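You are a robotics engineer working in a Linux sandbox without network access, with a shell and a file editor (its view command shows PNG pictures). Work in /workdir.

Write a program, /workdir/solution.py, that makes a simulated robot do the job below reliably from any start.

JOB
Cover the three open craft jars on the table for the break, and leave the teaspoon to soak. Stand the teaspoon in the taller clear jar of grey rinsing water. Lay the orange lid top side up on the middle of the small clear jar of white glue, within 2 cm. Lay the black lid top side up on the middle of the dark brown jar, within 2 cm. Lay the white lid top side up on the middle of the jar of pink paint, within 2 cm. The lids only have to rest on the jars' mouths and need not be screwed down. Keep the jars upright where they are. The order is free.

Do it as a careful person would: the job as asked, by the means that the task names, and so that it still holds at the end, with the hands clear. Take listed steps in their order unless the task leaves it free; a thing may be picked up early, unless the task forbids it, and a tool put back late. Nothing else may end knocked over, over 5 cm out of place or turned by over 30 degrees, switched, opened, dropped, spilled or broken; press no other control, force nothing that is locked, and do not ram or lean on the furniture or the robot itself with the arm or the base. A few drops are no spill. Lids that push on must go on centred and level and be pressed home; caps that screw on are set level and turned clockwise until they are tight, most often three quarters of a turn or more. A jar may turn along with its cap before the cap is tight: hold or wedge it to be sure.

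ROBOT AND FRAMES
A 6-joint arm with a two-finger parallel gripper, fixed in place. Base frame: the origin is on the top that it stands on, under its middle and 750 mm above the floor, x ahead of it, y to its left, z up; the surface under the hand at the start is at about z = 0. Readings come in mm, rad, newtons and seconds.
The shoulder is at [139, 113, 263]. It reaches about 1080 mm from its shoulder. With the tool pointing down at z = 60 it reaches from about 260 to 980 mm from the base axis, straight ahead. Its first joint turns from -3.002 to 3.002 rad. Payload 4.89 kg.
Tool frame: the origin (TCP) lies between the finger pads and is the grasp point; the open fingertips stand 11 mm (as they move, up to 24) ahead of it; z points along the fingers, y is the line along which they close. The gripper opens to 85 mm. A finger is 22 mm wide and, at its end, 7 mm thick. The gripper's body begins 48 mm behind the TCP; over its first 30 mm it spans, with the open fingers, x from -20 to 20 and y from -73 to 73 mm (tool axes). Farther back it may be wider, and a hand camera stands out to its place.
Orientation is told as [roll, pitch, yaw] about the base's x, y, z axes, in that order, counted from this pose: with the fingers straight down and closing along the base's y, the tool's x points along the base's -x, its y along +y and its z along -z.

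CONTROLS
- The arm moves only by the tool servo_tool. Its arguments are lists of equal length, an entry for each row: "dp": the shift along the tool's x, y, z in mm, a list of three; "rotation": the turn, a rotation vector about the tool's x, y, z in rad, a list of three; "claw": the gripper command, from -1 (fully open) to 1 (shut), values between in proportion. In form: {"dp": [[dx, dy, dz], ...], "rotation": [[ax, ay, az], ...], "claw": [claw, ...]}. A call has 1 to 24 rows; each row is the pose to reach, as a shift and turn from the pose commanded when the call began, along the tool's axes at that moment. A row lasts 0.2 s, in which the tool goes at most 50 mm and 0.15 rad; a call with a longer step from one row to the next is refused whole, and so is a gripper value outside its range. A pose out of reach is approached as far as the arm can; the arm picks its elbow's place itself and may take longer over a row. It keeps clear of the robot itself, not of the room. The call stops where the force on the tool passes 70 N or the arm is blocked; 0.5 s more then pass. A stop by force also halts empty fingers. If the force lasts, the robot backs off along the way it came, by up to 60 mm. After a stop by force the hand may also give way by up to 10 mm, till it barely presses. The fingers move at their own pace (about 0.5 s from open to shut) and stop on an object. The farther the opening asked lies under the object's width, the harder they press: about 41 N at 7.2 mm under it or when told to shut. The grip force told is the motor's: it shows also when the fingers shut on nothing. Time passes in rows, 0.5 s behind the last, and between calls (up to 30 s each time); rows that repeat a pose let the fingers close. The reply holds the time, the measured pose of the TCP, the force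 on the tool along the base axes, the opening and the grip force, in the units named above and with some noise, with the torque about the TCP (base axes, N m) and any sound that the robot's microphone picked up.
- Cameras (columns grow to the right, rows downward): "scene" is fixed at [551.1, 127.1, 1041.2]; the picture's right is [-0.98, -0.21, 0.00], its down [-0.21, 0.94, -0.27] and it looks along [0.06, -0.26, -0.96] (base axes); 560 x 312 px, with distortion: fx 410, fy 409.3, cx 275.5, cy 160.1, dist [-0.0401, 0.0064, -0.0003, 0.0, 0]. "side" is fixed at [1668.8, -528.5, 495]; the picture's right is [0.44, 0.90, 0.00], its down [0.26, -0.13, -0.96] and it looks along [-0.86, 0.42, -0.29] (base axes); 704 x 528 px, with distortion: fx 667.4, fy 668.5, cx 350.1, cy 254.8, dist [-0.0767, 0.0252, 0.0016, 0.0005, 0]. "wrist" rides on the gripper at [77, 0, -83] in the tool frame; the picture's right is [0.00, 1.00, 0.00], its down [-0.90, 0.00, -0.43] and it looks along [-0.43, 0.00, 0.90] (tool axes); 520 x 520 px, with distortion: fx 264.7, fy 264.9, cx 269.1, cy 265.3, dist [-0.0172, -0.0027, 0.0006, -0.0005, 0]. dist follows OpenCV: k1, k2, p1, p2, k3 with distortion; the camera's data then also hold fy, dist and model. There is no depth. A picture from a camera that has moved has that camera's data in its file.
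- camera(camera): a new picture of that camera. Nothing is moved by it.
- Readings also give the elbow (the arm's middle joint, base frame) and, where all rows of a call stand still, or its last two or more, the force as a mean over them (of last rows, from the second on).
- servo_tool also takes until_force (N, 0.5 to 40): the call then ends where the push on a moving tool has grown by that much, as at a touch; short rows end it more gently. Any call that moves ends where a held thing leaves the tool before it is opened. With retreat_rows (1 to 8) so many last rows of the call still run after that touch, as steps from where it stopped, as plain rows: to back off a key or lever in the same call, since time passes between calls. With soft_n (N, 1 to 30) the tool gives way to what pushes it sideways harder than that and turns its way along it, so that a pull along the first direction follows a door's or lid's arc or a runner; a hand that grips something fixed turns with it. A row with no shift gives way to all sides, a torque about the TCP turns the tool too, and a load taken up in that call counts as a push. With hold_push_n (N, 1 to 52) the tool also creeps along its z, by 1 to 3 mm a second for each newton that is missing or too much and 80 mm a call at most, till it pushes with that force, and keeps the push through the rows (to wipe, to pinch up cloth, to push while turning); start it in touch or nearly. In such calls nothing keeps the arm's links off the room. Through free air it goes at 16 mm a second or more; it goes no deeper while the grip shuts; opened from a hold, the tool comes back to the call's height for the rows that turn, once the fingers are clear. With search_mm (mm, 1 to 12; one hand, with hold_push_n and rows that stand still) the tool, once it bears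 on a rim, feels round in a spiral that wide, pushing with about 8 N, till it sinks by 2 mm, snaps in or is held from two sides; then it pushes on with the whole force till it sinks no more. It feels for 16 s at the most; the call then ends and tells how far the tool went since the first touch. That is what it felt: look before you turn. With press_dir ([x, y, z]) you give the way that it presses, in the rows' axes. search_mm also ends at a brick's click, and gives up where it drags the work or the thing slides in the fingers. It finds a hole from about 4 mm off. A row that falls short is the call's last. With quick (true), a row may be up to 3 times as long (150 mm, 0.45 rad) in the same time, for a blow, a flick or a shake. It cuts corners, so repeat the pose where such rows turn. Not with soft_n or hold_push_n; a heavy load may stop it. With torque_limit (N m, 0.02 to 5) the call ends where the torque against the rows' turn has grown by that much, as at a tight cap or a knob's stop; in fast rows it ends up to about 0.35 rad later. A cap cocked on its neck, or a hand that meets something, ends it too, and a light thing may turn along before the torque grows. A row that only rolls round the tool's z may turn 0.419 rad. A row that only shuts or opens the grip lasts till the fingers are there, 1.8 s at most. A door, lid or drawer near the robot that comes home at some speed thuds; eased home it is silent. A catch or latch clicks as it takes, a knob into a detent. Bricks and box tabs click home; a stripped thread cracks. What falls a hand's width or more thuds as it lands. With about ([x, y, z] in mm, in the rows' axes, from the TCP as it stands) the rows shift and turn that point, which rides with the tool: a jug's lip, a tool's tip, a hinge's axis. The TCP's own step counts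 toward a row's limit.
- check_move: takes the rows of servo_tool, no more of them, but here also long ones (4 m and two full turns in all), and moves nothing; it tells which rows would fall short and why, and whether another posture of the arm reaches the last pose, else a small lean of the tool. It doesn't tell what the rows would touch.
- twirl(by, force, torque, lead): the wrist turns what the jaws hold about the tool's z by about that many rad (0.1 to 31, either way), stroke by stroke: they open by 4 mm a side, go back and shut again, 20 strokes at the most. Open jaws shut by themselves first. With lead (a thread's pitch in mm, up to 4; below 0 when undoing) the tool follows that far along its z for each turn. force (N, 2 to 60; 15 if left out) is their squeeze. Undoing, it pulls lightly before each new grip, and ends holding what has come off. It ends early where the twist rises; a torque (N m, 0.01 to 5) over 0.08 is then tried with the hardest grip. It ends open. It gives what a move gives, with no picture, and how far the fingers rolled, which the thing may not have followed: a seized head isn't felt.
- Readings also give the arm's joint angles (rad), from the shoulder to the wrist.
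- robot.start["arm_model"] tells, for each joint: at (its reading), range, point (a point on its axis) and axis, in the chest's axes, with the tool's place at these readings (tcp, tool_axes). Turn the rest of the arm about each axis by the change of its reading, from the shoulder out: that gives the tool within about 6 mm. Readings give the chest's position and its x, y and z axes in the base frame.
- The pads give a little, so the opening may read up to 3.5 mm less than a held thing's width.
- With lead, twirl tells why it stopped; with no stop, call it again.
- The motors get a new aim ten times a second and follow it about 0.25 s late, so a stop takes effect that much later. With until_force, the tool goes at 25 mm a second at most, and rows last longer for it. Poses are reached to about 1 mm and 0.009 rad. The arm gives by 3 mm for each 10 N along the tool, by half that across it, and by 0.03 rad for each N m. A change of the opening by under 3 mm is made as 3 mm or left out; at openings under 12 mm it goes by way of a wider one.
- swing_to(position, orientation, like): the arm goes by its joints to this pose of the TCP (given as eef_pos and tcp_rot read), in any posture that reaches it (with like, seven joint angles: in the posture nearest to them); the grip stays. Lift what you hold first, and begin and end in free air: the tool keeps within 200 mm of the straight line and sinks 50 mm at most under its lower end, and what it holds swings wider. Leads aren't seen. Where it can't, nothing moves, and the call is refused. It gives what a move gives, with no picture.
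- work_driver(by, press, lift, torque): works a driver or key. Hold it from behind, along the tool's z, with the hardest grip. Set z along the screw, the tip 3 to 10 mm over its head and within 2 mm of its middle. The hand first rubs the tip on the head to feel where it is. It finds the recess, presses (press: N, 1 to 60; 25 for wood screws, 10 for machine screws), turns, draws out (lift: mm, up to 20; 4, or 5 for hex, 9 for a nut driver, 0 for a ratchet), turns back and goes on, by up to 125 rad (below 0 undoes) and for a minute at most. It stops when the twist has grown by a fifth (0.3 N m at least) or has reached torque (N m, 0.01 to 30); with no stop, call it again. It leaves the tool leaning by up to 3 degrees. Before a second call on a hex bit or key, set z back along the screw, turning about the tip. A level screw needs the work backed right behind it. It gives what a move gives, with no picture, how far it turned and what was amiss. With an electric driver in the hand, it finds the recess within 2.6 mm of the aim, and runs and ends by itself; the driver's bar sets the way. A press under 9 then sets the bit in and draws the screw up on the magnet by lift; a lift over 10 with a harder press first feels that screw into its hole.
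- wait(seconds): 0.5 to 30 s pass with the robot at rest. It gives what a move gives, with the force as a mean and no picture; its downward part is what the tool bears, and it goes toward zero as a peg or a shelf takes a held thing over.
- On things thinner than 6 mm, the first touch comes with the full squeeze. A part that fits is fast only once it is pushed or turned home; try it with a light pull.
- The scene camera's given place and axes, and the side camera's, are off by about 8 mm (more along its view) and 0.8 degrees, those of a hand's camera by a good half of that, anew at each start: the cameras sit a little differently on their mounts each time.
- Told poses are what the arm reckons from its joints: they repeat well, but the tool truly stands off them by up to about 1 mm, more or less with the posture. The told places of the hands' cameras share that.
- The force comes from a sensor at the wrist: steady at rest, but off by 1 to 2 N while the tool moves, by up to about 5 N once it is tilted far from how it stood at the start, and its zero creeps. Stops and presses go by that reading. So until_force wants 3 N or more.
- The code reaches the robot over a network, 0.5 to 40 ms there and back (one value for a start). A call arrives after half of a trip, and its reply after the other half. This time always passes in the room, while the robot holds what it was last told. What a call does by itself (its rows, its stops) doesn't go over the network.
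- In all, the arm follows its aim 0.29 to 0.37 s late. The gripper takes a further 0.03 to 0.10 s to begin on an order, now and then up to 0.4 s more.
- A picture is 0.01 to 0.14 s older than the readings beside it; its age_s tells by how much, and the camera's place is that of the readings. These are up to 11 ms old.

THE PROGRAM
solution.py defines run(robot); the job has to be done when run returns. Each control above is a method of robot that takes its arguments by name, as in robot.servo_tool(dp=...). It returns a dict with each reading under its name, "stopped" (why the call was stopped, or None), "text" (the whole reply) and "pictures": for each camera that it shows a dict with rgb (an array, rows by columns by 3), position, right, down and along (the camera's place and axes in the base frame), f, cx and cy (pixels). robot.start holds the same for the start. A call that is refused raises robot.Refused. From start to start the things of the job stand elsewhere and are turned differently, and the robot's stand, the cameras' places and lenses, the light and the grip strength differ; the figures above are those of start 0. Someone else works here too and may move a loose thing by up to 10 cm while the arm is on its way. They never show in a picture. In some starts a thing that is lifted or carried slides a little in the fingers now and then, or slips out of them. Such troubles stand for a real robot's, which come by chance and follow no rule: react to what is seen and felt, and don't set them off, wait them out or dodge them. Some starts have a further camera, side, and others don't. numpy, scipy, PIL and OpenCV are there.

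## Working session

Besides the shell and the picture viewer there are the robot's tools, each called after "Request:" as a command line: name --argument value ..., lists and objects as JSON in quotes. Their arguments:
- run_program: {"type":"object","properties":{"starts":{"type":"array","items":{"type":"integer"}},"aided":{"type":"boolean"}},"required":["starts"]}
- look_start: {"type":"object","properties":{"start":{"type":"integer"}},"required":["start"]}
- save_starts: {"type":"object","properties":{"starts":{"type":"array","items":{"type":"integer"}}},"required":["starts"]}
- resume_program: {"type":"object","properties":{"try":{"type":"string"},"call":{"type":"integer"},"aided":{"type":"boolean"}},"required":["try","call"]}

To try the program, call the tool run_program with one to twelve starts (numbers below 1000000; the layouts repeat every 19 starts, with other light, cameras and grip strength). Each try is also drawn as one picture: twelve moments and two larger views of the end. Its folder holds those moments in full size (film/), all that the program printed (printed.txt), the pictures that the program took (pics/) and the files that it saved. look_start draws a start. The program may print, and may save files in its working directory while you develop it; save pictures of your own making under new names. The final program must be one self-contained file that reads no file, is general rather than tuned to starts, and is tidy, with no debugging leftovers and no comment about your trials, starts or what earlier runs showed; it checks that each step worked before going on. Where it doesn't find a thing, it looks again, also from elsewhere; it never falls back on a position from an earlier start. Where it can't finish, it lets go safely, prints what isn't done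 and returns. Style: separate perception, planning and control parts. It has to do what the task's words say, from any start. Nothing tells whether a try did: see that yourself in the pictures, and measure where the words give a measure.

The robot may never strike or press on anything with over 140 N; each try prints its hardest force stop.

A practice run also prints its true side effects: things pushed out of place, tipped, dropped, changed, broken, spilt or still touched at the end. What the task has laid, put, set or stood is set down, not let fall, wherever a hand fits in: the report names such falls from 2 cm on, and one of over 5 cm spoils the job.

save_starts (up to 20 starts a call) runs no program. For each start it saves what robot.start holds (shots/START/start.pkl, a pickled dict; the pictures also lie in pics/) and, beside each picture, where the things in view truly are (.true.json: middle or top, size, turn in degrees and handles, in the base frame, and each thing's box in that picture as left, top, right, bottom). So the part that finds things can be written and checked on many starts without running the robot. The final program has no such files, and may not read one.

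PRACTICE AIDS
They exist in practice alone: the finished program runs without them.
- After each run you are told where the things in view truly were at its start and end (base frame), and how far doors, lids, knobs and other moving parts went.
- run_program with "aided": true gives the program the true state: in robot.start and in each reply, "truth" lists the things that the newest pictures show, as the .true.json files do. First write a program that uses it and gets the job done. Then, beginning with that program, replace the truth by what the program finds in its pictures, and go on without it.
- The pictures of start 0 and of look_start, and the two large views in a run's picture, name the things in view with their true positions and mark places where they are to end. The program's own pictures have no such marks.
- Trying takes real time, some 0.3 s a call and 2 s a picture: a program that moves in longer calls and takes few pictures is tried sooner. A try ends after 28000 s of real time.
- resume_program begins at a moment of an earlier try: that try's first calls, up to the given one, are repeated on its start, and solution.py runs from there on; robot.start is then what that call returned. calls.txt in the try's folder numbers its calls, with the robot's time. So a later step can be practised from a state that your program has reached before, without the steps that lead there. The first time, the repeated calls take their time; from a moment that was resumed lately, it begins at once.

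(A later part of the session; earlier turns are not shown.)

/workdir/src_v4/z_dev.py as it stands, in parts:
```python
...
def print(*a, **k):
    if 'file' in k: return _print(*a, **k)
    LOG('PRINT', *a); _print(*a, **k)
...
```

Request:
run_program --starts '[2001,2002,2003,2004,2005,2006,2007,2008,2009,2010]' --aided false

```text
start 2001: the program ran to its end; ended at 264 s after 220 calls; force stops 0; side effects: none; picture: runs/020_start2001/film.png
truly, at the start (base frame, mm): teaspoon middle [917.0, 65.0, 7.0], turned -76.0 degrees; water jar middle [634.0, -266.0, 40.0], turned 90.0 degrees; glue jar lid middle [620.0, 70.0, 7.0], turned 90.0 degrees; glue jar middle [457.0, -19.0, 25.0], turned 144.0 degrees; resin jar lid middle [460.0, 70.0, 7.0], turned 90.0 degrees; resin jar middle [760.0, -91.0, 25.0], turned -160.0 degrees; pink paint jar lid middle [750.0, 80.0, 7.0], turned 90.0 degrees; pink paint jar middle [545.0, -95.0, 25.0], turned -177.0 degrees; sponge middle [340.0, -175.0, 16.0]; plywood plaque middle [560.0, -379.0, 3.0], turned 90.0 degrees; rubber stamp middle [800.0, -275.0, 39.0], turned -180.0 degrees; plywood plaque middle [645.0, -379.0, 3.0], turned 90.0 degrees
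truly, at the end (base frame, mm): teaspoon middle [637.0, -244.0, 66.0], turned -70.0 degrees; water jar middle [634.0, -266.0, 40.0], turned 90.0 degrees; glue jar lid middle [458.0, -19.0, 50.0], turned 62.0 degrees; glue jar middle [458.0, -19.0, 25.0], turned 144.0 degrees; resin jar lid middle [760.0, -91.0, 50.0], turned 90.0 degrees; resin jar middle [760.0, -91.0, 25.0], turned -160.0 degrees; pink paint jar lid middle [545.0, -94.0, 50.0], turned 68.0 degrees; pink paint jar middle [545.0, -94.0, 25.0], turned -177.0 degrees; sponge middle [340.0, -175.0, 16.0]; plywood plaque middle [560.0, -379.0, 3.0], turned 90.0 degrees; rubber stamp middle [800.0, -275.0, 39.0], turned -180.0 degrees; plywood plaque middle [645.0, -379.0, 3.0], turned 90.0 degrees
truly, parts that move: wheel plate turns from 0 (shut) to 360 (open) degrees: -0 at the start, -0 to -0 on the way, -0 at the end; glue trigger slides from 0 (shut) to 10 (open) mm: -0 at the start, -0 to -0 on the way, -0 at the end; glue gun power key slides from 0 (shut) to 3 (open) mm: -0 at the start, -0 to -0 on the way, -0 at the end; punch lever turns from 0 (shut) to 18 (open) degrees: -0 at the start, -0 to -0 on the way, -0 at the end
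the teaspoon slipped out of the fingers
the teaspoon is no longer where it was

start 2002: the program ran to its end; ended at 273 s after 224 calls; force stops 0; side effects: none; picture: runs/020_start2002/film.png
truly, at the start (base frame, mm): teaspoon middle [721.0, -608.0, 7.0], turned 131.0 degrees; water jar middle [368.0, -561.0, 40.0], turned -36.0 degrees; glue jar lid middle [488.0, -389.0, 7.0], turned 45.0 degrees; glue jar middle [310.0, -328.0, 25.0], turned 29.0 degrees; resin jar lid middle [375.0, -276.0, 7.0], turned 45.0 degrees; resin jar middle [545.0, -607.0, 25.0], turned 108.0 degrees; pink paint jar lid middle [587.0, -474.0, 7.0], turned 45.0 degrees; pink paint jar middle [236.0, -239.0, 25.0], turned 150.0 degrees
truly, at the end (base frame, mm): teaspoon middle [378.0, -569.0, 59.0], turned 138.0 degrees; water jar middle [368.0, -561.0, 40.0], turned -36.0 degrees; glue jar lid middle [309.0, -329.0, 50.0], turned 19.0 degrees; glue jar middle [309.0, -329.0, 25.0], turned 29.0 degrees; resin jar lid middle [545.0, -607.0, 50.0], turned 55.0 degrees; resin jar middle [545.0, -607.0, 25.0], turned 108.0 degrees; pink paint jar lid middle [237.0, -239.0, 50.0], turned 140.0 degrees; pink paint jar middle [237.0, -239.0, 25.0], turned 150.0 degrees
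truly, parts that move: punch lever turns from 0 (shut) to 18 (open) degrees: -0 at the start, -0 to -0 on the way, -0 at the end
the teaspoon is no longer where it was

start 2003: the program ran to its end; ended at 252 s after 225 calls; force stops 0; side effects: none; picture: runs/020_start2003/film.png
truly, at the start (base frame, mm): teaspoon middle [566.0, -677.0, 7.0], turned 162.0 degrees; water jar middle [320.0, -569.0, 40.0], turned 147.0 degrees; glue jar lid middle [523.0, -424.0, 7.0], turned 45.0 degrees; glue jar middle [267.0, -257.0, 25.0], turned 105.0 degrees; resin jar lid middle [410.0, -311.0, 7.0], turned 45.0 degrees; resin jar middle [426.0, -529.0, 25.0], turned 144.0 degrees; pink paint jar lid middle [622.0, -509.0, 7.0], turned 45.0 degrees; pink paint jar middle [371.0, -405.0, 25.0], turned 71.0 degrees; sponge middle [152.0, -400.0, 16.0]
truly, at the end (base frame, mm): teaspoon middle [343.0, -568.0, 65.0], turned -180.0 degrees; water jar middle [320.0, -569.0, 40.0], turned 147.0 degrees; glue jar lid middle [267.0, -257.0, 50.0], turned 125.0 degrees; glue jar middle [267.0, -257.0, 25.0], turned 105.0 degrees; resin jar lid middle [426.0, -528.0, 50.0], turned 35.0 degrees; resin jar middle [426.0, -528.0, 25.0], turned 144.0 degrees; pink paint jar lid middle [372.0, -406.0, 50.0], turned 35.0 degrees; pink paint jar middle [372.0, -406.0, 25.0], turned 71.0 degrees; sponge middle [152.0, -400.0, 16.0]
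truly, parts that move: wheel plate turns from 0 (shut) to 360 (open) degrees: -0 at the start, -0 to -0 on the way, -0 at the end; punch lever turns from 0 (shut) to 18 (open) degrees: -0 at the start, -0 to -0 on the way, -0 at the end; glue trigger slides from 0 (shut) to 10 (open) mm: -0 at the start, -0 to -0 on the way, -0 at the end; glue gun power key slides from 0 (shut) to 3 (open) mm: -0 at the start, -0 to -0 on the way, -0 at the end
the teaspoon is no longer where it was

start 2004: the program ran to its end; ended at 249 s after 204 calls; force stops 0; side effects: none; picture: runs/020_start2004/film.png
truly, at the start (base frame, mm): teaspoon middle [933.0, -63.0, 7.0], turned -38.0 degrees; water jar middle [520.0, -255.0, 40.0], turned -22.0 degrees; glue jar lid middle [670.0, 70.0, 7.0], turned 90.0 degrees; glue jar middle [560.0, -23.0, 25.0], turned -120.0 degrees; resin jar lid middle [510.0, 70.0, 7.0], turned 90.0 degrees; resin jar middle [806.0, 0.0, 25.0], turned 2.0 degrees; pink paint jar lid middle [800.0, 80.0, 7.0], turned 90.0 degrees; pink paint jar middle [659.0, -30.0, 25.0], turned -158.0 degrees
truly, at the end (base frame, mm): teaspoon middle [531.0, -248.0, 59.0], turned -150.0 degrees; water jar middle [520.0, -255.0, 40.0], turned -22.0 degrees; glue jar lid middle [561.0, -23.0, 50.0], turned 89.0 degrees; glue jar middle [561.0, -23.0, 25.0], turned -120.0 degrees; resin jar lid middle [806.0, 1.0, 50.0], turned 99.0 degrees; resin jar middle [806.0, 1.0, 25.0], turned 2.0 degrees; pink paint jar lid middle [658.0, -29.0, 50.0], turned 61.0 degrees; pink paint jar middle [658.0, -29.0, 25.0], turned -158.0 degrees
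truly, parts that move: glue gun power key slides from 0 (shut) to 3 (open) mm: -0 at the start, -0 to -0 on the way, -0 at the end; wheel plate turns from 0 (shut) to 360 (open) degrees: -0 at the start, -0 to -0 on the way, -0 at the end
the teaspoon slipped out of the fingers

start 2005: the program ran to its end; ended at 239 s after 207 calls; force stops 0; side effects: none; picture: runs/020_start2005/film.png
truly, at the start (base frame, mm): teaspoon middle [918.0, 68.0, 7.0], turned -139.0 degrees; water jar middle [849.0, -150.0, 40.0], turned 97.0 degrees; glue jar lid middle [670.0, 70.0, 7.0], turned 90.0 degrees; glue jar middle [419.0, 37.0, 25.0], turned -93.0 degrees; resin jar lid middle [510.0, 70.0, 7.0], turned 90.0 degrees; resin jar middle [689.0, -33.0, 25.0], turned -55.0 degrees; pink paint jar lid middle [800.0, 80.0, 7.0], turned 90.0 degrees; pink paint jar middle [530.0, -29.0, 25.0], turned 76.0 degrees; sponge middle [390.0, -175.0, 16.0]
truly, at the end (base frame, mm): teaspoon middle [865.0, -148.0, 60.0], turned 154.0 degrees; water jar middle [849.0, -150.0, 40.0], turned 97.0 degrees; glue jar lid middle [418.0, 37.0, 50.0], turned 168.0 degrees; glue jar middle [418.0, 37.0, 25.0], turned -93.0 degrees; resin jar lid middle [689.0, -32.0, 50.0], turned 90.0 degrees; resin jar middle [689.0, -32.0, 25.0], turned -55.0 degrees; pink paint jar lid middle [530.0, -29.0, 50.0], turned 65.0 degrees; pink paint jar middle [530.0, -29.0, 25.0], turned 76.0 degrees; sponge middle [390.0, -175.0, 16.0]
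truly, parts that move: glue trigger slides from 0 (shut) to 10 (open) mm: -0 at the start, -0 to -0 on the way, -0 at the end; glue gun power key slides from 0 (shut) to 3 (open) mm: -0 at the start, -0 to -0 on the way, -0 at the end; punch lever turns from 0 (shut) to 18 (open) degrees: -0 at the start, -0 to -0 on the way, -0 at the end
the teaspoon is no longer where it was

start 2006: the program ran to its end; ended at 287 s after 228 calls; force stops 0; side effects: none; picture: runs/020_start2006/film.png
truly, at the start (base frame, mm): teaspoon middle [-4.0, 941.0, 7.0], turned 178.0 degrees; water jar middle [195.0, 625.0, 40.0], turned -32.0 degrees; glue jar lid middle [-70.0, 620.0, 7.0], turned 180.0 degrees; glue jar middle [-89.0, 177.0, 25.0], turned 149.0 degrees; resin jar lid middle [-70.0, 460.0, 7.0], turned 180.0 degrees; resin jar middle [43.0, 827.0, 25.0], turned 87.0 degrees; pink paint jar lid middle [-80.0, 750.0, 7.0], turned 180.0 degrees; pink paint jar middle [81.0, 604.0, 25.0], turned -113.0 degrees; sponge middle [175.0, 340.0, 16.0]; sequin sachet middle [328.0, 287.0, 10.0], turned 177.0 degrees; steel dish middle [342.0, 271.0, 6.0], turned 180.0 degrees; glitter tube middle [344.0, 263.0, 8.0], turned -57.0 degrees; plywood plaque middle [379.0, 560.0, 3.0], turned 180.0 degrees; foam brush middle [307.0, 178.0, 13.0], turned -164.0 degrees; plywood plaque middle [379.0, 645.0, 3.0], turned 180.0 degrees
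truly, at the end (base frame, mm): teaspoon middle [213.0, 613.0, 63.0], turned 151.0 degrees; water jar middle [195.0, 625.0, 40.0], turned -32.0 degrees; glue jar lid middle [-88.0, 176.0, 50.0], turned 170.0 degrees; glue jar middle [-88.0, 176.0, 25.0], turned 150.0 degrees; resin jar lid middle [43.0, 827.0, 50.0], turned -99.0 degrees; resin jar middle [43.0, 827.0, 25.0], turned 87.0 degrees; pink paint jar lid middle [81.0, 605.0, 50.0], turned 160.0 degrees; pink paint jar middle [81.0, 605.0, 25.0], turned -113.0 degrees; sponge middle [175.0, 340.0, 16.0]; sequin sachet middle [328.0, 287.0, 10.0], turned 177.0 degrees; stopper middle [322.0, 255.0, 10.0], turned -57.0 degrees; steel dish middle [342.0, 271.0, 6.0], turned 180.0 degrees; glitter tube middle [344.0, 263.0, 8.0], turned -57.0 degrees; plywood plaque middle [379.0, 560.0, 3.0], turned 180.0 degrees; foam brush middle [307.0, 178.0, 13.0], turned -164.0 degrees; plywood plaque middle [379.0, 645.0, 3.0], turned 180.0 degrees
truly, parts that move: wheel plate turns from 0 (shut) to 360 (open) degrees: -0 at the start, -0 to -0 on the way, -0 at the end; glue trigger slides from 0 (shut) to 10 (open) mm: -0 at the start, -0 to -0 on the way, -0 at the end; punch lever turns from 0 (shut) to 18 (open) degrees: -0 at the start, -0 to -0 on the way, -0 at the end; glue gun power key slides from 0 (shut) to 3 (open) mm: -0 at the start, -0 to -0 on the way, -0 at the end

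start 2007: the program ran to its end; ended at 220 s after 187 calls; force stops 0; side effects: none; picture: runs/020_start2007/film.png
truly, at the start (base frame, mm): teaspoon middle [677.0, -599.0, 7.0], turned -84.0 degrees; water jar middle [254.0, -516.0, 40.0], turned -17.0 degrees; glue jar lid middle [488.0, -389.0, 7.0], turned 45.0 degrees; glue jar middle [265.0, -204.0, 25.0], turned -36.0 degrees; resin jar lid middle [375.0, -276.0, 7.0], turned 45.0 degrees; resin jar middle [467.0, -588.0, 25.0], turned 111.0 degrees; pink paint jar lid middle [587.0, -474.0, 7.0], turned 45.0 degrees; pink paint jar middle [354.0, -462.0, 25.0], turned 83.0 degrees; big clay pot middle [-4.0, -753.0, 86.0], turned 45.0 degrees; wheel plate middle [-4.0, -753.0, 44.0], turned to -0.0 degrees (shut 0.0, open 360.0); empty mini pot middle [-124.0, -626.0, 20.0], turned 45.0 degrees; plywood plaque middle [128.0, -664.0, 3.0], turned 45.0 degrees; painting wheel middle [-4.0, -753.0, 17.0], turned 45.0 degrees; empty mini pot middle [-152.0, -675.0, 20.0], turned 45.0 degrees; sequin sachet middle [-29.0, -435.0, 10.0], turned 42.0 degrees; empty mini pot middle [-188.0, -629.0, 20.0], turned 45.0 degrees
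truly, at the end (base frame, mm): teaspoon middle [262.0, -506.0, 59.0], turned -123.0 degrees; water jar middle [254.0, -516.0, 40.0], turned -17.0 degrees; glue jar lid middle [265.0, -205.0, 50.0], turned -171.0 degrees; glue jar middle [265.0, -205.0, 25.0], turned -36.0 degrees; resin jar lid middle [467.0, -588.0, 50.0], turned 35.0 degrees; resin jar middle [467.0, -588.0, 25.0], turned 112.0 degrees; pink paint jar lid middle [354.0, -461.0, 50.0], turned 6.0 degrees; pink paint jar middle [354.0, -461.0, 25.0], turned 84.0 degrees; big clay pot middle [-4.0, -753.0, 86.0], turned 45.0 degrees; wheel plate middle [-4.0, -753.0, 44.0], turned to -0.0 degrees (shut 0.0, open 360.0); empty mini pot middle [-124.0, -626.0, 20.0], turned 45.0 degrees; plywood plaque middle [128.0, -664.0, 3.0], turned 45.0 degrees; painting wheel middle [-4.0, -753.0, 17.0], turned 45.0 degrees; empty mini pot middle [-152.0, -675.0, 20.0], turned 45.0 degrees; sequin sachet middle [-29.0, -435.0, 10.0], turned 42.0 degrees; empty mini pot middle [-188.0, -629.0, 20.0], turned 45.0 degrees
truly, parts that move: wheel plate turns from 0 (shut) to 360 (open) degrees: -0 at the start, -0 to -0 on the way, -0 at the end; glue trigger slides from 0 (shut) to 10 (open) mm: -0 at the start, -0 to -0 on the way, -0 at the end; punch lever turns from 0 (shut) to 18 (open) degrees: -0 at the start, -0 to -0 on the way, -0 at the end; glue gun power key slides from 0 (shut) to 3 (open) mm: -0 at the start, -0 to -0 on the way, -0 at the end

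start 2008: the program ran to its end; ended at 220 s after 185 calls; force stops 0; side effects: none; picture: runs/020_start2008/film.png
truly, at the start (base frame, mm): teaspoon middle [826.0, -134.0, 7.0], turned 84.0 degrees; water jar middle [523.0, -165.0, 40.0], turned -72.0 degrees; glue jar lid middle [620.0, 70.0, 7.0], turned 90.0 degrees; glue jar middle [379.0, 78.0, 25.0], turned 107.0 degrees; resin jar lid middle [460.0, 70.0, 7.0], turned 90.0 degrees; resin jar middle [925.0, -84.0, 25.0], turned -110.0 degrees; pink paint jar lid middle [750.0, 80.0, 7.0], turned 90.0 degrees; pink paint jar middle [551.0, -27.0, 25.0], turned 124.0 degrees
truly, at the end (base frame, mm): teaspoon middle [526.0, -177.0, 59.0], turned 105.0 degrees; water jar middle [523.0, -165.0, 40.0], turned -72.0 degrees; glue jar lid middle [377.0, 70.0, 50.0], turned -155.0 degrees; glue jar middle [377.0, 70.0, 25.0], turned 106.0 degrees; resin jar lid middle [925.0, -84.0, 50.0], turned -24.0 degrees; resin jar middle [925.0, -84.0, 25.0], turned -110.0 degrees; pink paint jar lid middle [551.0, -27.0, 50.0], turned 90.0 degrees; pink paint jar middle [551.0, -27.0, 25.0], turned 124.0 degrees
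truly, parts that move: wheel plate turns from 0 (shut) to 360 (open) degrees: -0 at the start, -0 to -0 on the way, -0 at the end; glue trigger slides from 0 (shut) to 10 (open) mm: -0 at the start, -0 to -0 on the way, -0 at the end; glue gun power key slides from 0 (shut) to 3 (open) mm: -0 at the start, -0 to -0 on the way, -0 at the end

start 2009: the program ran to its end; ended at 231 s after 186 calls; force stops 0; side effects: none; picture: runs/020_start2009/film.png
truly, at the start (base frame, mm): teaspoon middle [720.0, -29.0, 7.0], turned -38.0 degrees; water jar middle [751.0, -249.0, 40.0], turned -178.0 degrees; glue jar lid middle [670.0, 70.0, 7.0], turned 90.0 degrees; glue jar middle [326.0, -85.0, 25.0], turned -9.0 degrees; resin jar lid middle [510.0, 70.0, 7.0], turned 90.0 degrees; resin jar middle [915.0, -87.0, 25.0], turned 96.0 degrees; pink paint jar lid middle [800.0, 80.0, 7.0], turned 90.0 degrees; pink paint jar middle [400.0, 85.0, 25.0], turned -174.0 degrees; sponge middle [390.0, -175.0, 16.0]; sequin sachet middle [337.0, -328.0, 10.0], turned 87.0 degrees; stopper middle [305.0, -322.0, 10.0], turned -147.0 degrees; glitter tube middle [313.0, -344.0, 8.0], turned -147.0 degrees; steel dish middle [321.0, -342.0, 6.0], turned 90.0 degrees; foam brush middle [229.0, -307.0, 13.0], turned 106.0 degrees; foam brush middle [201.0, -326.0, 15.0], turned 94.0 degrees; big clay pot middle [580.0, -535.0, 86.0], turned 90.0 degrees
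truly, at the end (base frame, mm): teaspoon middle [757.0, -238.0, 59.0], turned -122.0 degrees; water jar middle [751.0, -249.0, 40.0], turned -178.0 degrees; glue jar lid middle [325.0, -85.0, 50.0], turned -154.0 degrees; glue jar middle [325.0, -85.0, 25.0], turned -9.0 degrees; resin jar lid middle [914.0, -87.0, 50.0], turned 176.0 degrees; resin jar middle [914.0, -87.0, 25.0], turned 96.0 degrees; pink paint jar lid middle [401.0, 85.0, 50.0], turned 19.0 degrees; pink paint jar middle [401.0, 85.0, 25.0], turned -174.0 degrees; sponge middle [390.0, -175.0, 16.0]; sequin sachet middle [337.0, -328.0, 10.0], turned 87.0 degrees; stopper middle [305.0, -322.0, 10.0], turned -147.0 degrees; glitter tube middle [313.0, -344.0, 8.0], turned -147.0 degrees; steel dish middle [321.0, -342.0, 6.0], turned 90.0 degrees; foam brush middle [229.0, -307.0, 13.0], turned 106.0 degrees; foam brush middle [201.0, -326.0, 15.0], turned 94.0 degrees; big clay pot middle [580.0, -535.0, 86.0], turned 90.0 degrees
truly, parts that move: wheel plate turns from 0 (shut) to 360 (open) degrees: -0 at the start, -0 to -0 on the way, -0 at the end; punch lever turns from 0 (shut) to 18 (open) degrees: -0 at the start, -0 to -0 on the way, -0 at the end; glue trigger slides from 0 (shut) to 10 (open) mm: -0 at the start, -0 to -0 on the way, -0 at the end; hot glue stick slides from 0 (shut) to 40 (open) mm: 0 at the start, 0 to 0 on the way, 0 at the end; glue gun power key slides from 0 (shut) to 3 (open) mm: -0 at the start, -0 to -0 on the way, -0 at the end

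start 2010: the program ran to its end; ended at 317 s after 262 calls; force stops 0; side effects: none; picture: runs/020_start2010/film.png
truly, at the start (base frame, mm): teaspoon middle [922.0, 68.0, 7.0], turned 133.0 degrees; water jar middle [549.0, -242.0, 40.0], turned -167.0 degrees; glue jar lid middle [670.0, 70.0, 7.0], turned 90.0 degrees; glue jar middle [221.0, -102.0, 25.0], turned -20.0 degrees; resin jar lid middle [510.0, 70.0, 7.0], turned 90.0 degrees; resin jar middle [674.0, -23.0, 25.0], turned -72.0 degrees; pink paint jar lid middle [800.0, 80.0, 7.0], turned 90.0 degrees; pink paint jar middle [542.0, -105.0, 25.0], turned 123.0 degrees
truly, at the end (base frame, mm): teaspoon middle [550.0, -258.0, 60.0], turned 128.0 degrees; water jar middle [549.0, -242.0, 40.0], turned -167.0 degrees; glue jar lid middle [221.0, -102.0, 50.0], turned 4.0 degrees; glue jar middle [221.0, -102.0, 25.0], turned -20.0 degrees; resin jar lid middle [674.0, -22.0, 50.0], turned 115.0 degrees; resin jar middle [674.0, -22.0, 25.0], turned -72.0 degrees; pink paint jar lid middle [543.0, -105.0, 50.0], turned 90.0 degrees; pink paint jar middle [543.0, -105.0, 25.0], turned 123.0 degrees
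truly, parts that move: wheel plate turns from 0 (shut) to 360 (open) degrees: -0 at the start, -0 to -0 on the way, -0 at the end; punch lever turns from 0 (shut) to 18 (open) degrees: -0 at the start, -0 to -0 on the way, -0 at the end
the black lid slipped out of the fingers
the teaspoon is no longer where it was
the teaspoon slipped out of the fingers
```

```bash
cd /workdir && sed -n '36,100p' runs/020_start2008/calls.txt | awk '{printf "%s:%s:%s  ", $1,$2,$4}'; echo; ls runs/020_start2008/pics | grep png | sed -n '1,34p' | tr '\n' ' '; ls runs/020_start2008/film; python3 - <<'EOF'
import cv2,numpy as np,glob
fs=sorted(f for f in glob.glob('/workdir/runs/020_start2008/pics/*_wrist.png') if not f.split('/')[-1].startswith('000'))
sel=fs[13:22]; print([f.split('/')[-1] for f in sel])
ims=[cv2.resize(cv2.imread(f),(400,400)) for f in sel]
cv2.imwrite('/workdir/view/s.png',np.vstack([np.hstack(ims[i:i+3]) for i in (0,3,6)]))
EOF
```

```text
36:52.5:servo_tool  37:52.6:camera  38:54.5:servo_tool  39:54.5:camera  40:56.0:servo_tool  41:56.0:check_move  42:57.8:servo_tool  43:59.2:servo_tool  44:59.2:camera  45:62.3:servo_tool  46:62.4:camera  47:63.6:servo_tool  48:65.5:servo_tool  49:65.6:check_move  50:69.6:servo_tool  51:69.7:camera  52:71.3:servo_tool  53:71.4:camera  54:72.3:check_move  55:73.9:servo_tool  56:75.3:servo_tool  57:75.4:camera  58:76.8:servo_tool  59:78.1:servo_tool  60:79.4:servo_tool  61:80.9:servo_tool  62:82.2:servo_tool  63:83.6:servo_tool  64:83.7:check_move  65:85.3:servo_tool  66:85.4:camera  67:87.0:servo_tool  68:87.1:camera  69:87.5:check_move  70:89.2:servo_tool  71:89.2:camera  72:91.1:servo_tool  73:91.1:camera  74:92.8:servo_tool  75:92.8:check_move  76:94.5:servo_tool  77:95.9:servo_tool  78:95.9:camera  79:99.0:servo_tool  80:99.0:camera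  81:100.3:servo_tool  82:102.1:servo_tool  83:102.2:check_move  84:106.8:servo_tool  85:106.8:camera  86:108.5:servo_tool  87:108.5:camera  88:109.1:check_move  89:110.8:servo_tool  90:112.2:servo_tool  91:112.2:camera  92:113.6:servo_tool  93:115.4:servo_tool  94:116.6:servo_tool  95:118.1:servo_tool  96:118.1:check_move  97:119.8:servo_tool  98:119.8:camera  99:121.5:servo_tool  100:121.5:camera  
000_scene.png 000_side.png 000_wrist.png 005_wrist.png 008_wrist.png 012_wrist.png 015_wrist.png 019_wrist.png 022_wrist.png 026_wrist.png 029_wrist.png 033_wrist.png 036_wrist.png 040_wrist.png 044_wrist.png 046_wrist.png 052_wrist.png 055_wrist.png 061_wrist.png 063_wrist.png 068_wrist.png 078_wrist.png 081_wrist.png 084_wrist.png 086_wrist.png 092_wrist.png 095_wrist.png 101_wrist.png 103_wrist.png 107_wrist.png 116_wrist.png 118_wrist.png 121_wrist.png 123_wrist.png 00_0s.png
01_18s.png
02_28s.png
03_56s.png
04_75s.png
05_87s.png
06_107s.png
07_120s.png
08_143s.png
09_172s.png
10_191s.png
11_220s.png
['052_wrist.png', '055_wrist.png', '061_wrist.png', '063_wrist.png', '068_wrist.png', '078_wrist.png', '081_wrist.png', '084_wrist.png', '086_wrist.png']
```

View /workdir/view/s.png

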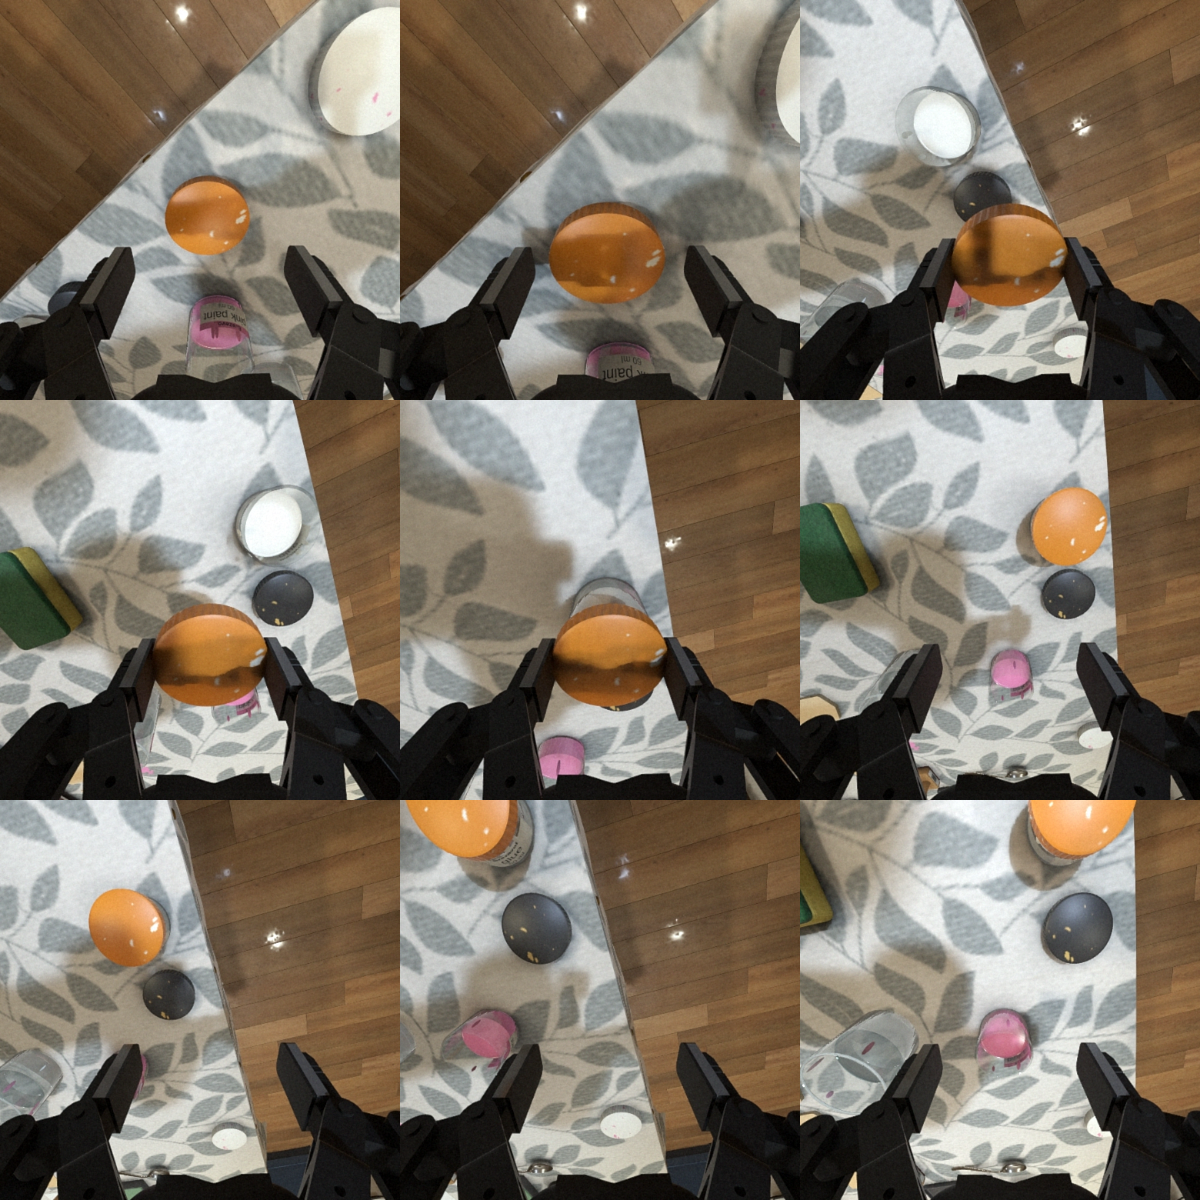

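```bash
cd /workdir && cat > solution.py <<'EOF'
def run(robot):
    s = robot.start
    print({k: s.get(k) for k in ("t", "eef_pos", "tcp_rot", "grip_width", "wrist_force", "stopped")})
    for t in robot.camera(camera="wrist").get("truth") or []:
        if t["name"].startswith("glue jar"):
            print(t["name"], t["centre"], t["tilt"])
EOF
```

```text
(no output)
```

Request:
resume_program --try "020_start2008" --call 63 --aided true

```text
start 2008: the program ran to its end; ended at 84 s after 1 calls; force stops 0; side effects: none; picture: runs/021_start2008/film.png
truly, at the start (base frame, mm): teaspoon middle [826.0, -134.0, 7.0], turned 84.0 degrees; water jar middle [523.0, -165.0, 40.0], turned -72.0 degrees; glue jar lid middle [620.0, 70.0, 7.0], turned 90.0 degrees; glue jar middle [379.0, 78.0, 25.0], turned 107.0 degrees; resin jar lid middle [460.0, 70.0, 7.0], turned 90.0 degrees; resin jar middle [925.0, -84.0, 25.0], turned -110.0 degrees; pink paint jar lid middle [750.0, 80.0, 7.0], turned 90.0 degrees; pink paint jar middle [551.0, -27.0, 25.0], turned 124.0 degrees
truly, at the end (base frame, mm): teaspoon middle [826.0, -134.0, 7.0], turned 84.0 degrees; water jar middle [523.0, -165.0, 40.0], turned -72.0 degrees; glue jar lid middle [377.0, 70.0, 50.0], turned -155.0 degrees; glue jar middle [377.0, 70.0, 25.0], turned 106.0 degrees; resin jar lid middle [460.0, 70.0, 7.0], turned 90.0 degrees; resin jar middle [925.0, -84.0, 25.0], turned -110.0 degrees; pink paint jar lid middle [750.0, 80.0, 7.0], turned 90.0 degrees; pink paint jar middle [551.0, -27.0, 25.0], turned 124.0 degrees; sponge middle [340.0, -175.0, 16.0]; sequin sachet middle [287.0, -328.0, 10.0], turned 87.0 degrees; steel dish middle [271.0, -342.0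, 6.0], turned 90.0 degrees; glitter tube middle [263.0, -344.0, 8.0], turned -147.0 degrees
truly, parts that move: wheel plate turns from 0 (shut) to 360 (open) degrees: -0 at the start, -0 to -0 on the way, -0 at the end; glue trigger slides from 0 (shut) to 10 (open) mm: -0 at the start, -0 to -0 on the way, -0 at the end; glue gun power key slides from 0 (shut) to 3 (open) mm: -0 at the start, -0 to -0 on the way, -0 at the end
{'t': 83.6, 'eef_pos': [378.2, 77.2, 104.7], 'tcp_rot': [0.035, -0.002, -0.264], 'grip_width': 77.9, 'wrist_force': [-0.5, -0.5, -1.2], 'stopped': None}
glue jar lid [377.0, 70.0, 50.0] 0
glue jar [377.0, 70.0, 25.0] 0
```

Request:
resume_program --try "020_start2008" --call 79 --aided true

```text
start 2008: the program ran to its end; ended at 99 s after 1 calls; force stops 0; side effects: none; picture: runs/022_start2008/film.png
truly, at the start (base frame, mm): teaspoon middle [826.0, -134.0, 7.0], turned 84.0 degrees; water jar middle [523.0, -165.0, 40.0], turned -72.0 degrees; glue jar lid middle [620.0, 70.0, 7.0], turned 90.0 degrees; glue jar middle [379.0, 78.0, 25.0], turned 107.0 degrees; resin jar lid middle [460.0, 70.0, 7.0], turned 90.0 degrees; resin jar middle [925.0, -84.0, 25.0], turned -110.0 degrees; pink paint jar lid middle [750.0, 80.0, 7.0], turned 90.0 degrees; pink paint jar middle [551.0, -27.0, 25.0], turned 124.0 degrees
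truly, at the end (base frame, mm): teaspoon middle [826.0, -134.0, 7.0], turned 84.0 degrees; water jar middle [523.0, -165.0, 40.0], turned -72.0 degrees; glue jar lid middle [377.0, 70.0, 50.0], turned -155.0 degrees; glue jar middle [377.0, 70.0, 25.0], turned 106.0 degrees; resin jar lid middle [460.0, 70.0, 7.0], turned 90.0 degrees; resin jar middle [925.0, -84.0, 25.0], turned -110.0 degrees; pink paint jar lid middle [750.0, 80.0, 7.0], turned 90.0 degrees; pink paint jar middle [551.0, -27.0, 25.0], turned 124.0 degrees; sponge middle [340.0, -175.0, 16.0]; sequin sachet middle [287.0, -328.0, 10.0], turned 87.0 degrees
{'t': 99.0, 'eef_pos': [462.1, 69.4, 20.0], 'tcp_rot': [-0.005, 0.003, -0.176], 'grip_width': 85.1, 'wrist_force': [0.2, -0.7, 0.2], 'stopped': None}
glue jar lid [377.0, 70.0, 50.0] 0
glue jar [377.0, 70.0, 25.0] 0
```

```bash
cd /workdir && cp solution.py probe.py && cp final_candidate2.py solution.py && md5sum solution.py
```

```text
99e9f94dad9582b60e44f612cc5c32d7  solution.py
```

```bash
cd /workdir && cp probe.py solution.py
```

```text
(no output)
```

Request:
resume_program --try "020_start2008" --call 61 --aided true

```text
start 2008: the program ran to its end; ended at 81 s after 1 calls; force stops 0; side effects: glue jar/cap is still touched; picture: runs/023_start2008/film.png
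truly, at the start (base frame, mm): teaspoon middle [826.0, -134.0, 7.0], turned 84.0 degrees; water jar middle [523.0, -165.0, 40.0], turned -72.0 degrees; glue jar lid middle [620.0, 70.0, 7.0], turned 90.0 degrees; glue jar middle [379.0, 78.0, 25.0], turned 107.0 degrees; resin jar lid middle [460.0, 70.0, 7.0], turned 90.0 degrees; resin jar middle [925.0, -84.0, 25.0], turned -110.0 degrees; pink paint jar lid middle [750.0, 80.0, 7.0], turned 90.0 degrees; pink paint jar middle [551.0, -27.0, 25.0], turned 124.0 degrees
truly, at the end (base frame, mm): teaspoon middle [826.0, -134.0, 7.0], turned 84.0 degrees; water jar middle [523.0, -165.0, 40.0], turned -72.0 degrees; glue jar lid middle [378.0, 78.0, 50.0], turned -153.0 degrees; glue jar middle [378.0, 77.0, 25.0], turned 107.0 degrees; resin jar lid middle [460.0, 70.0, 7.0], turned 90.0 degrees; resin jar middle [925.0, -84.0, 25.0], turned -110.0 degrees; pink paint jar lid middle [750.0, 80.0, 7.0], turned 90.0 degrees; pink paint jar middle [551.0, -27.0, 25.0], turned 124.0 degrees; sponge middle [340.0, -175.0, 16.0]; sequin sachet middle [287.0, -328.0, 10.0], turned 87.0 degrees; steel dish middle [271.0, -342.0, 6.0], turned 90.0 degrees; glitter tube middle [263.0, -344.0, 8.0], turned -147.0 degrees
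truly, parts that move: wheel plate turns from 0 (shut) to 360 (open) degrees: -0 at the start, -0 to -0 on the way, -0 at the end; glue trigger slides from 0 (shut) to 10 (open) mm: -0 at the start, -0 to -0 on the way, -0 at the end; glue gun power key slides from 0 (shut) to 3 (open) mm: -0 at the start, -0 to -0 on the way, -0 at the end
{'t': 80.9, 'eef_pos': [378.5, 77.1, 61.8], 'tcp_rot': [0.035, -0.002, -0.264], 'grip_width': 62.5, 'wrist_force': [0.7, 0.3, -0.6], 'stopped': "stopped in row 5: the force on the tool changed by as much as was asked; the commanded pose now lies on the row's line, as far along as the tool got"}
glue jar lid [378.0, 78.0, 50.0] 1
glue jar [378.0, 77.0, 26.0] 1
```

Request:
resume_program --try "020_start2008" --call 62 --aided true

```text
start 2008: the program ran to its end; ended at 82 s after 1 calls; force stops 0; side effects: none; picture: runs/024_start2008/film.png
truly, at the start (base frame, mm): teaspoon middle [826.0, -134.0, 7.0], turned 84.0 degrees; water jar middle [523.0, -165.0, 40.0], turned -72.0 degrees; glue jar lid middle [620.0, 70.0, 7.0], turned 90.0 degrees; glue jar middle [379.0, 78.0, 25.0], turned 107.0 degrees; resin jar lid middle [460.0, 70.0, 7.0], turned 90.0 degrees; resin jar middle [925.0, -84.0, 25.0], turned -110.0 degrees; pink paint jar lid middle [750.0, 80.0, 7.0], turned 90.0 degrees; pink paint jar middle [551.0, -27.0, 25.0], turned 124.0 degrees
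truly, at the end (base frame, mm): teaspoon middle [826.0, -134.0, 7.0], turned 84.0 degrees; water jar middle [523.0, -165.0, 40.0], turned -72.0 degrees; glue jar lid middle [377.0, 70.0, 50.0], turned -155.0 degrees; glue jar middle [377.0, 70.0, 25.0], turned 106.0 degrees; resin jar lid middle [460.0, 70.0, 7.0], turned 90.0 degrees; resin jar middle [925.0, -84.0, 25.0], turned -110.0 degrees; pink paint jar lid middle [750.0, 80.0, 7.0], turned 90.0 degrees; pink paint jar middle [551.0, -27.0, 25.0], turned 124.0 degrees; sponge middle [340.0, -175.0, 16.0]; sequin sachet middle [287.0, -328.0, 10.0], turned 87.0 degrees; steel dish middle [271.0, -342.0, 6.0], turned 90.0 degrees; glitter tube middle [263.0, -344.0, 8.0], turned -147.0 degrees
{'t': 82.2, 'eef_pos': [378.6, 77.1, 61.7], 'tcp_rot': [0.033, -0.002, -0.264], 'grip_width': 77.9, 'wrist_force': [0.4, -0.1, -0.5], 'stopped': None}
glue jar lid [377.0, 70.0, 50.0] 0
glue jar [377.0, 70.0, 25.0] 0
```

```bash
cd /workdir && cp final_candidate2.py solution.py && md5sum solution.py
```

```text
99e9f94dad9582b60e44f612cc5c32d7  solution.py
```

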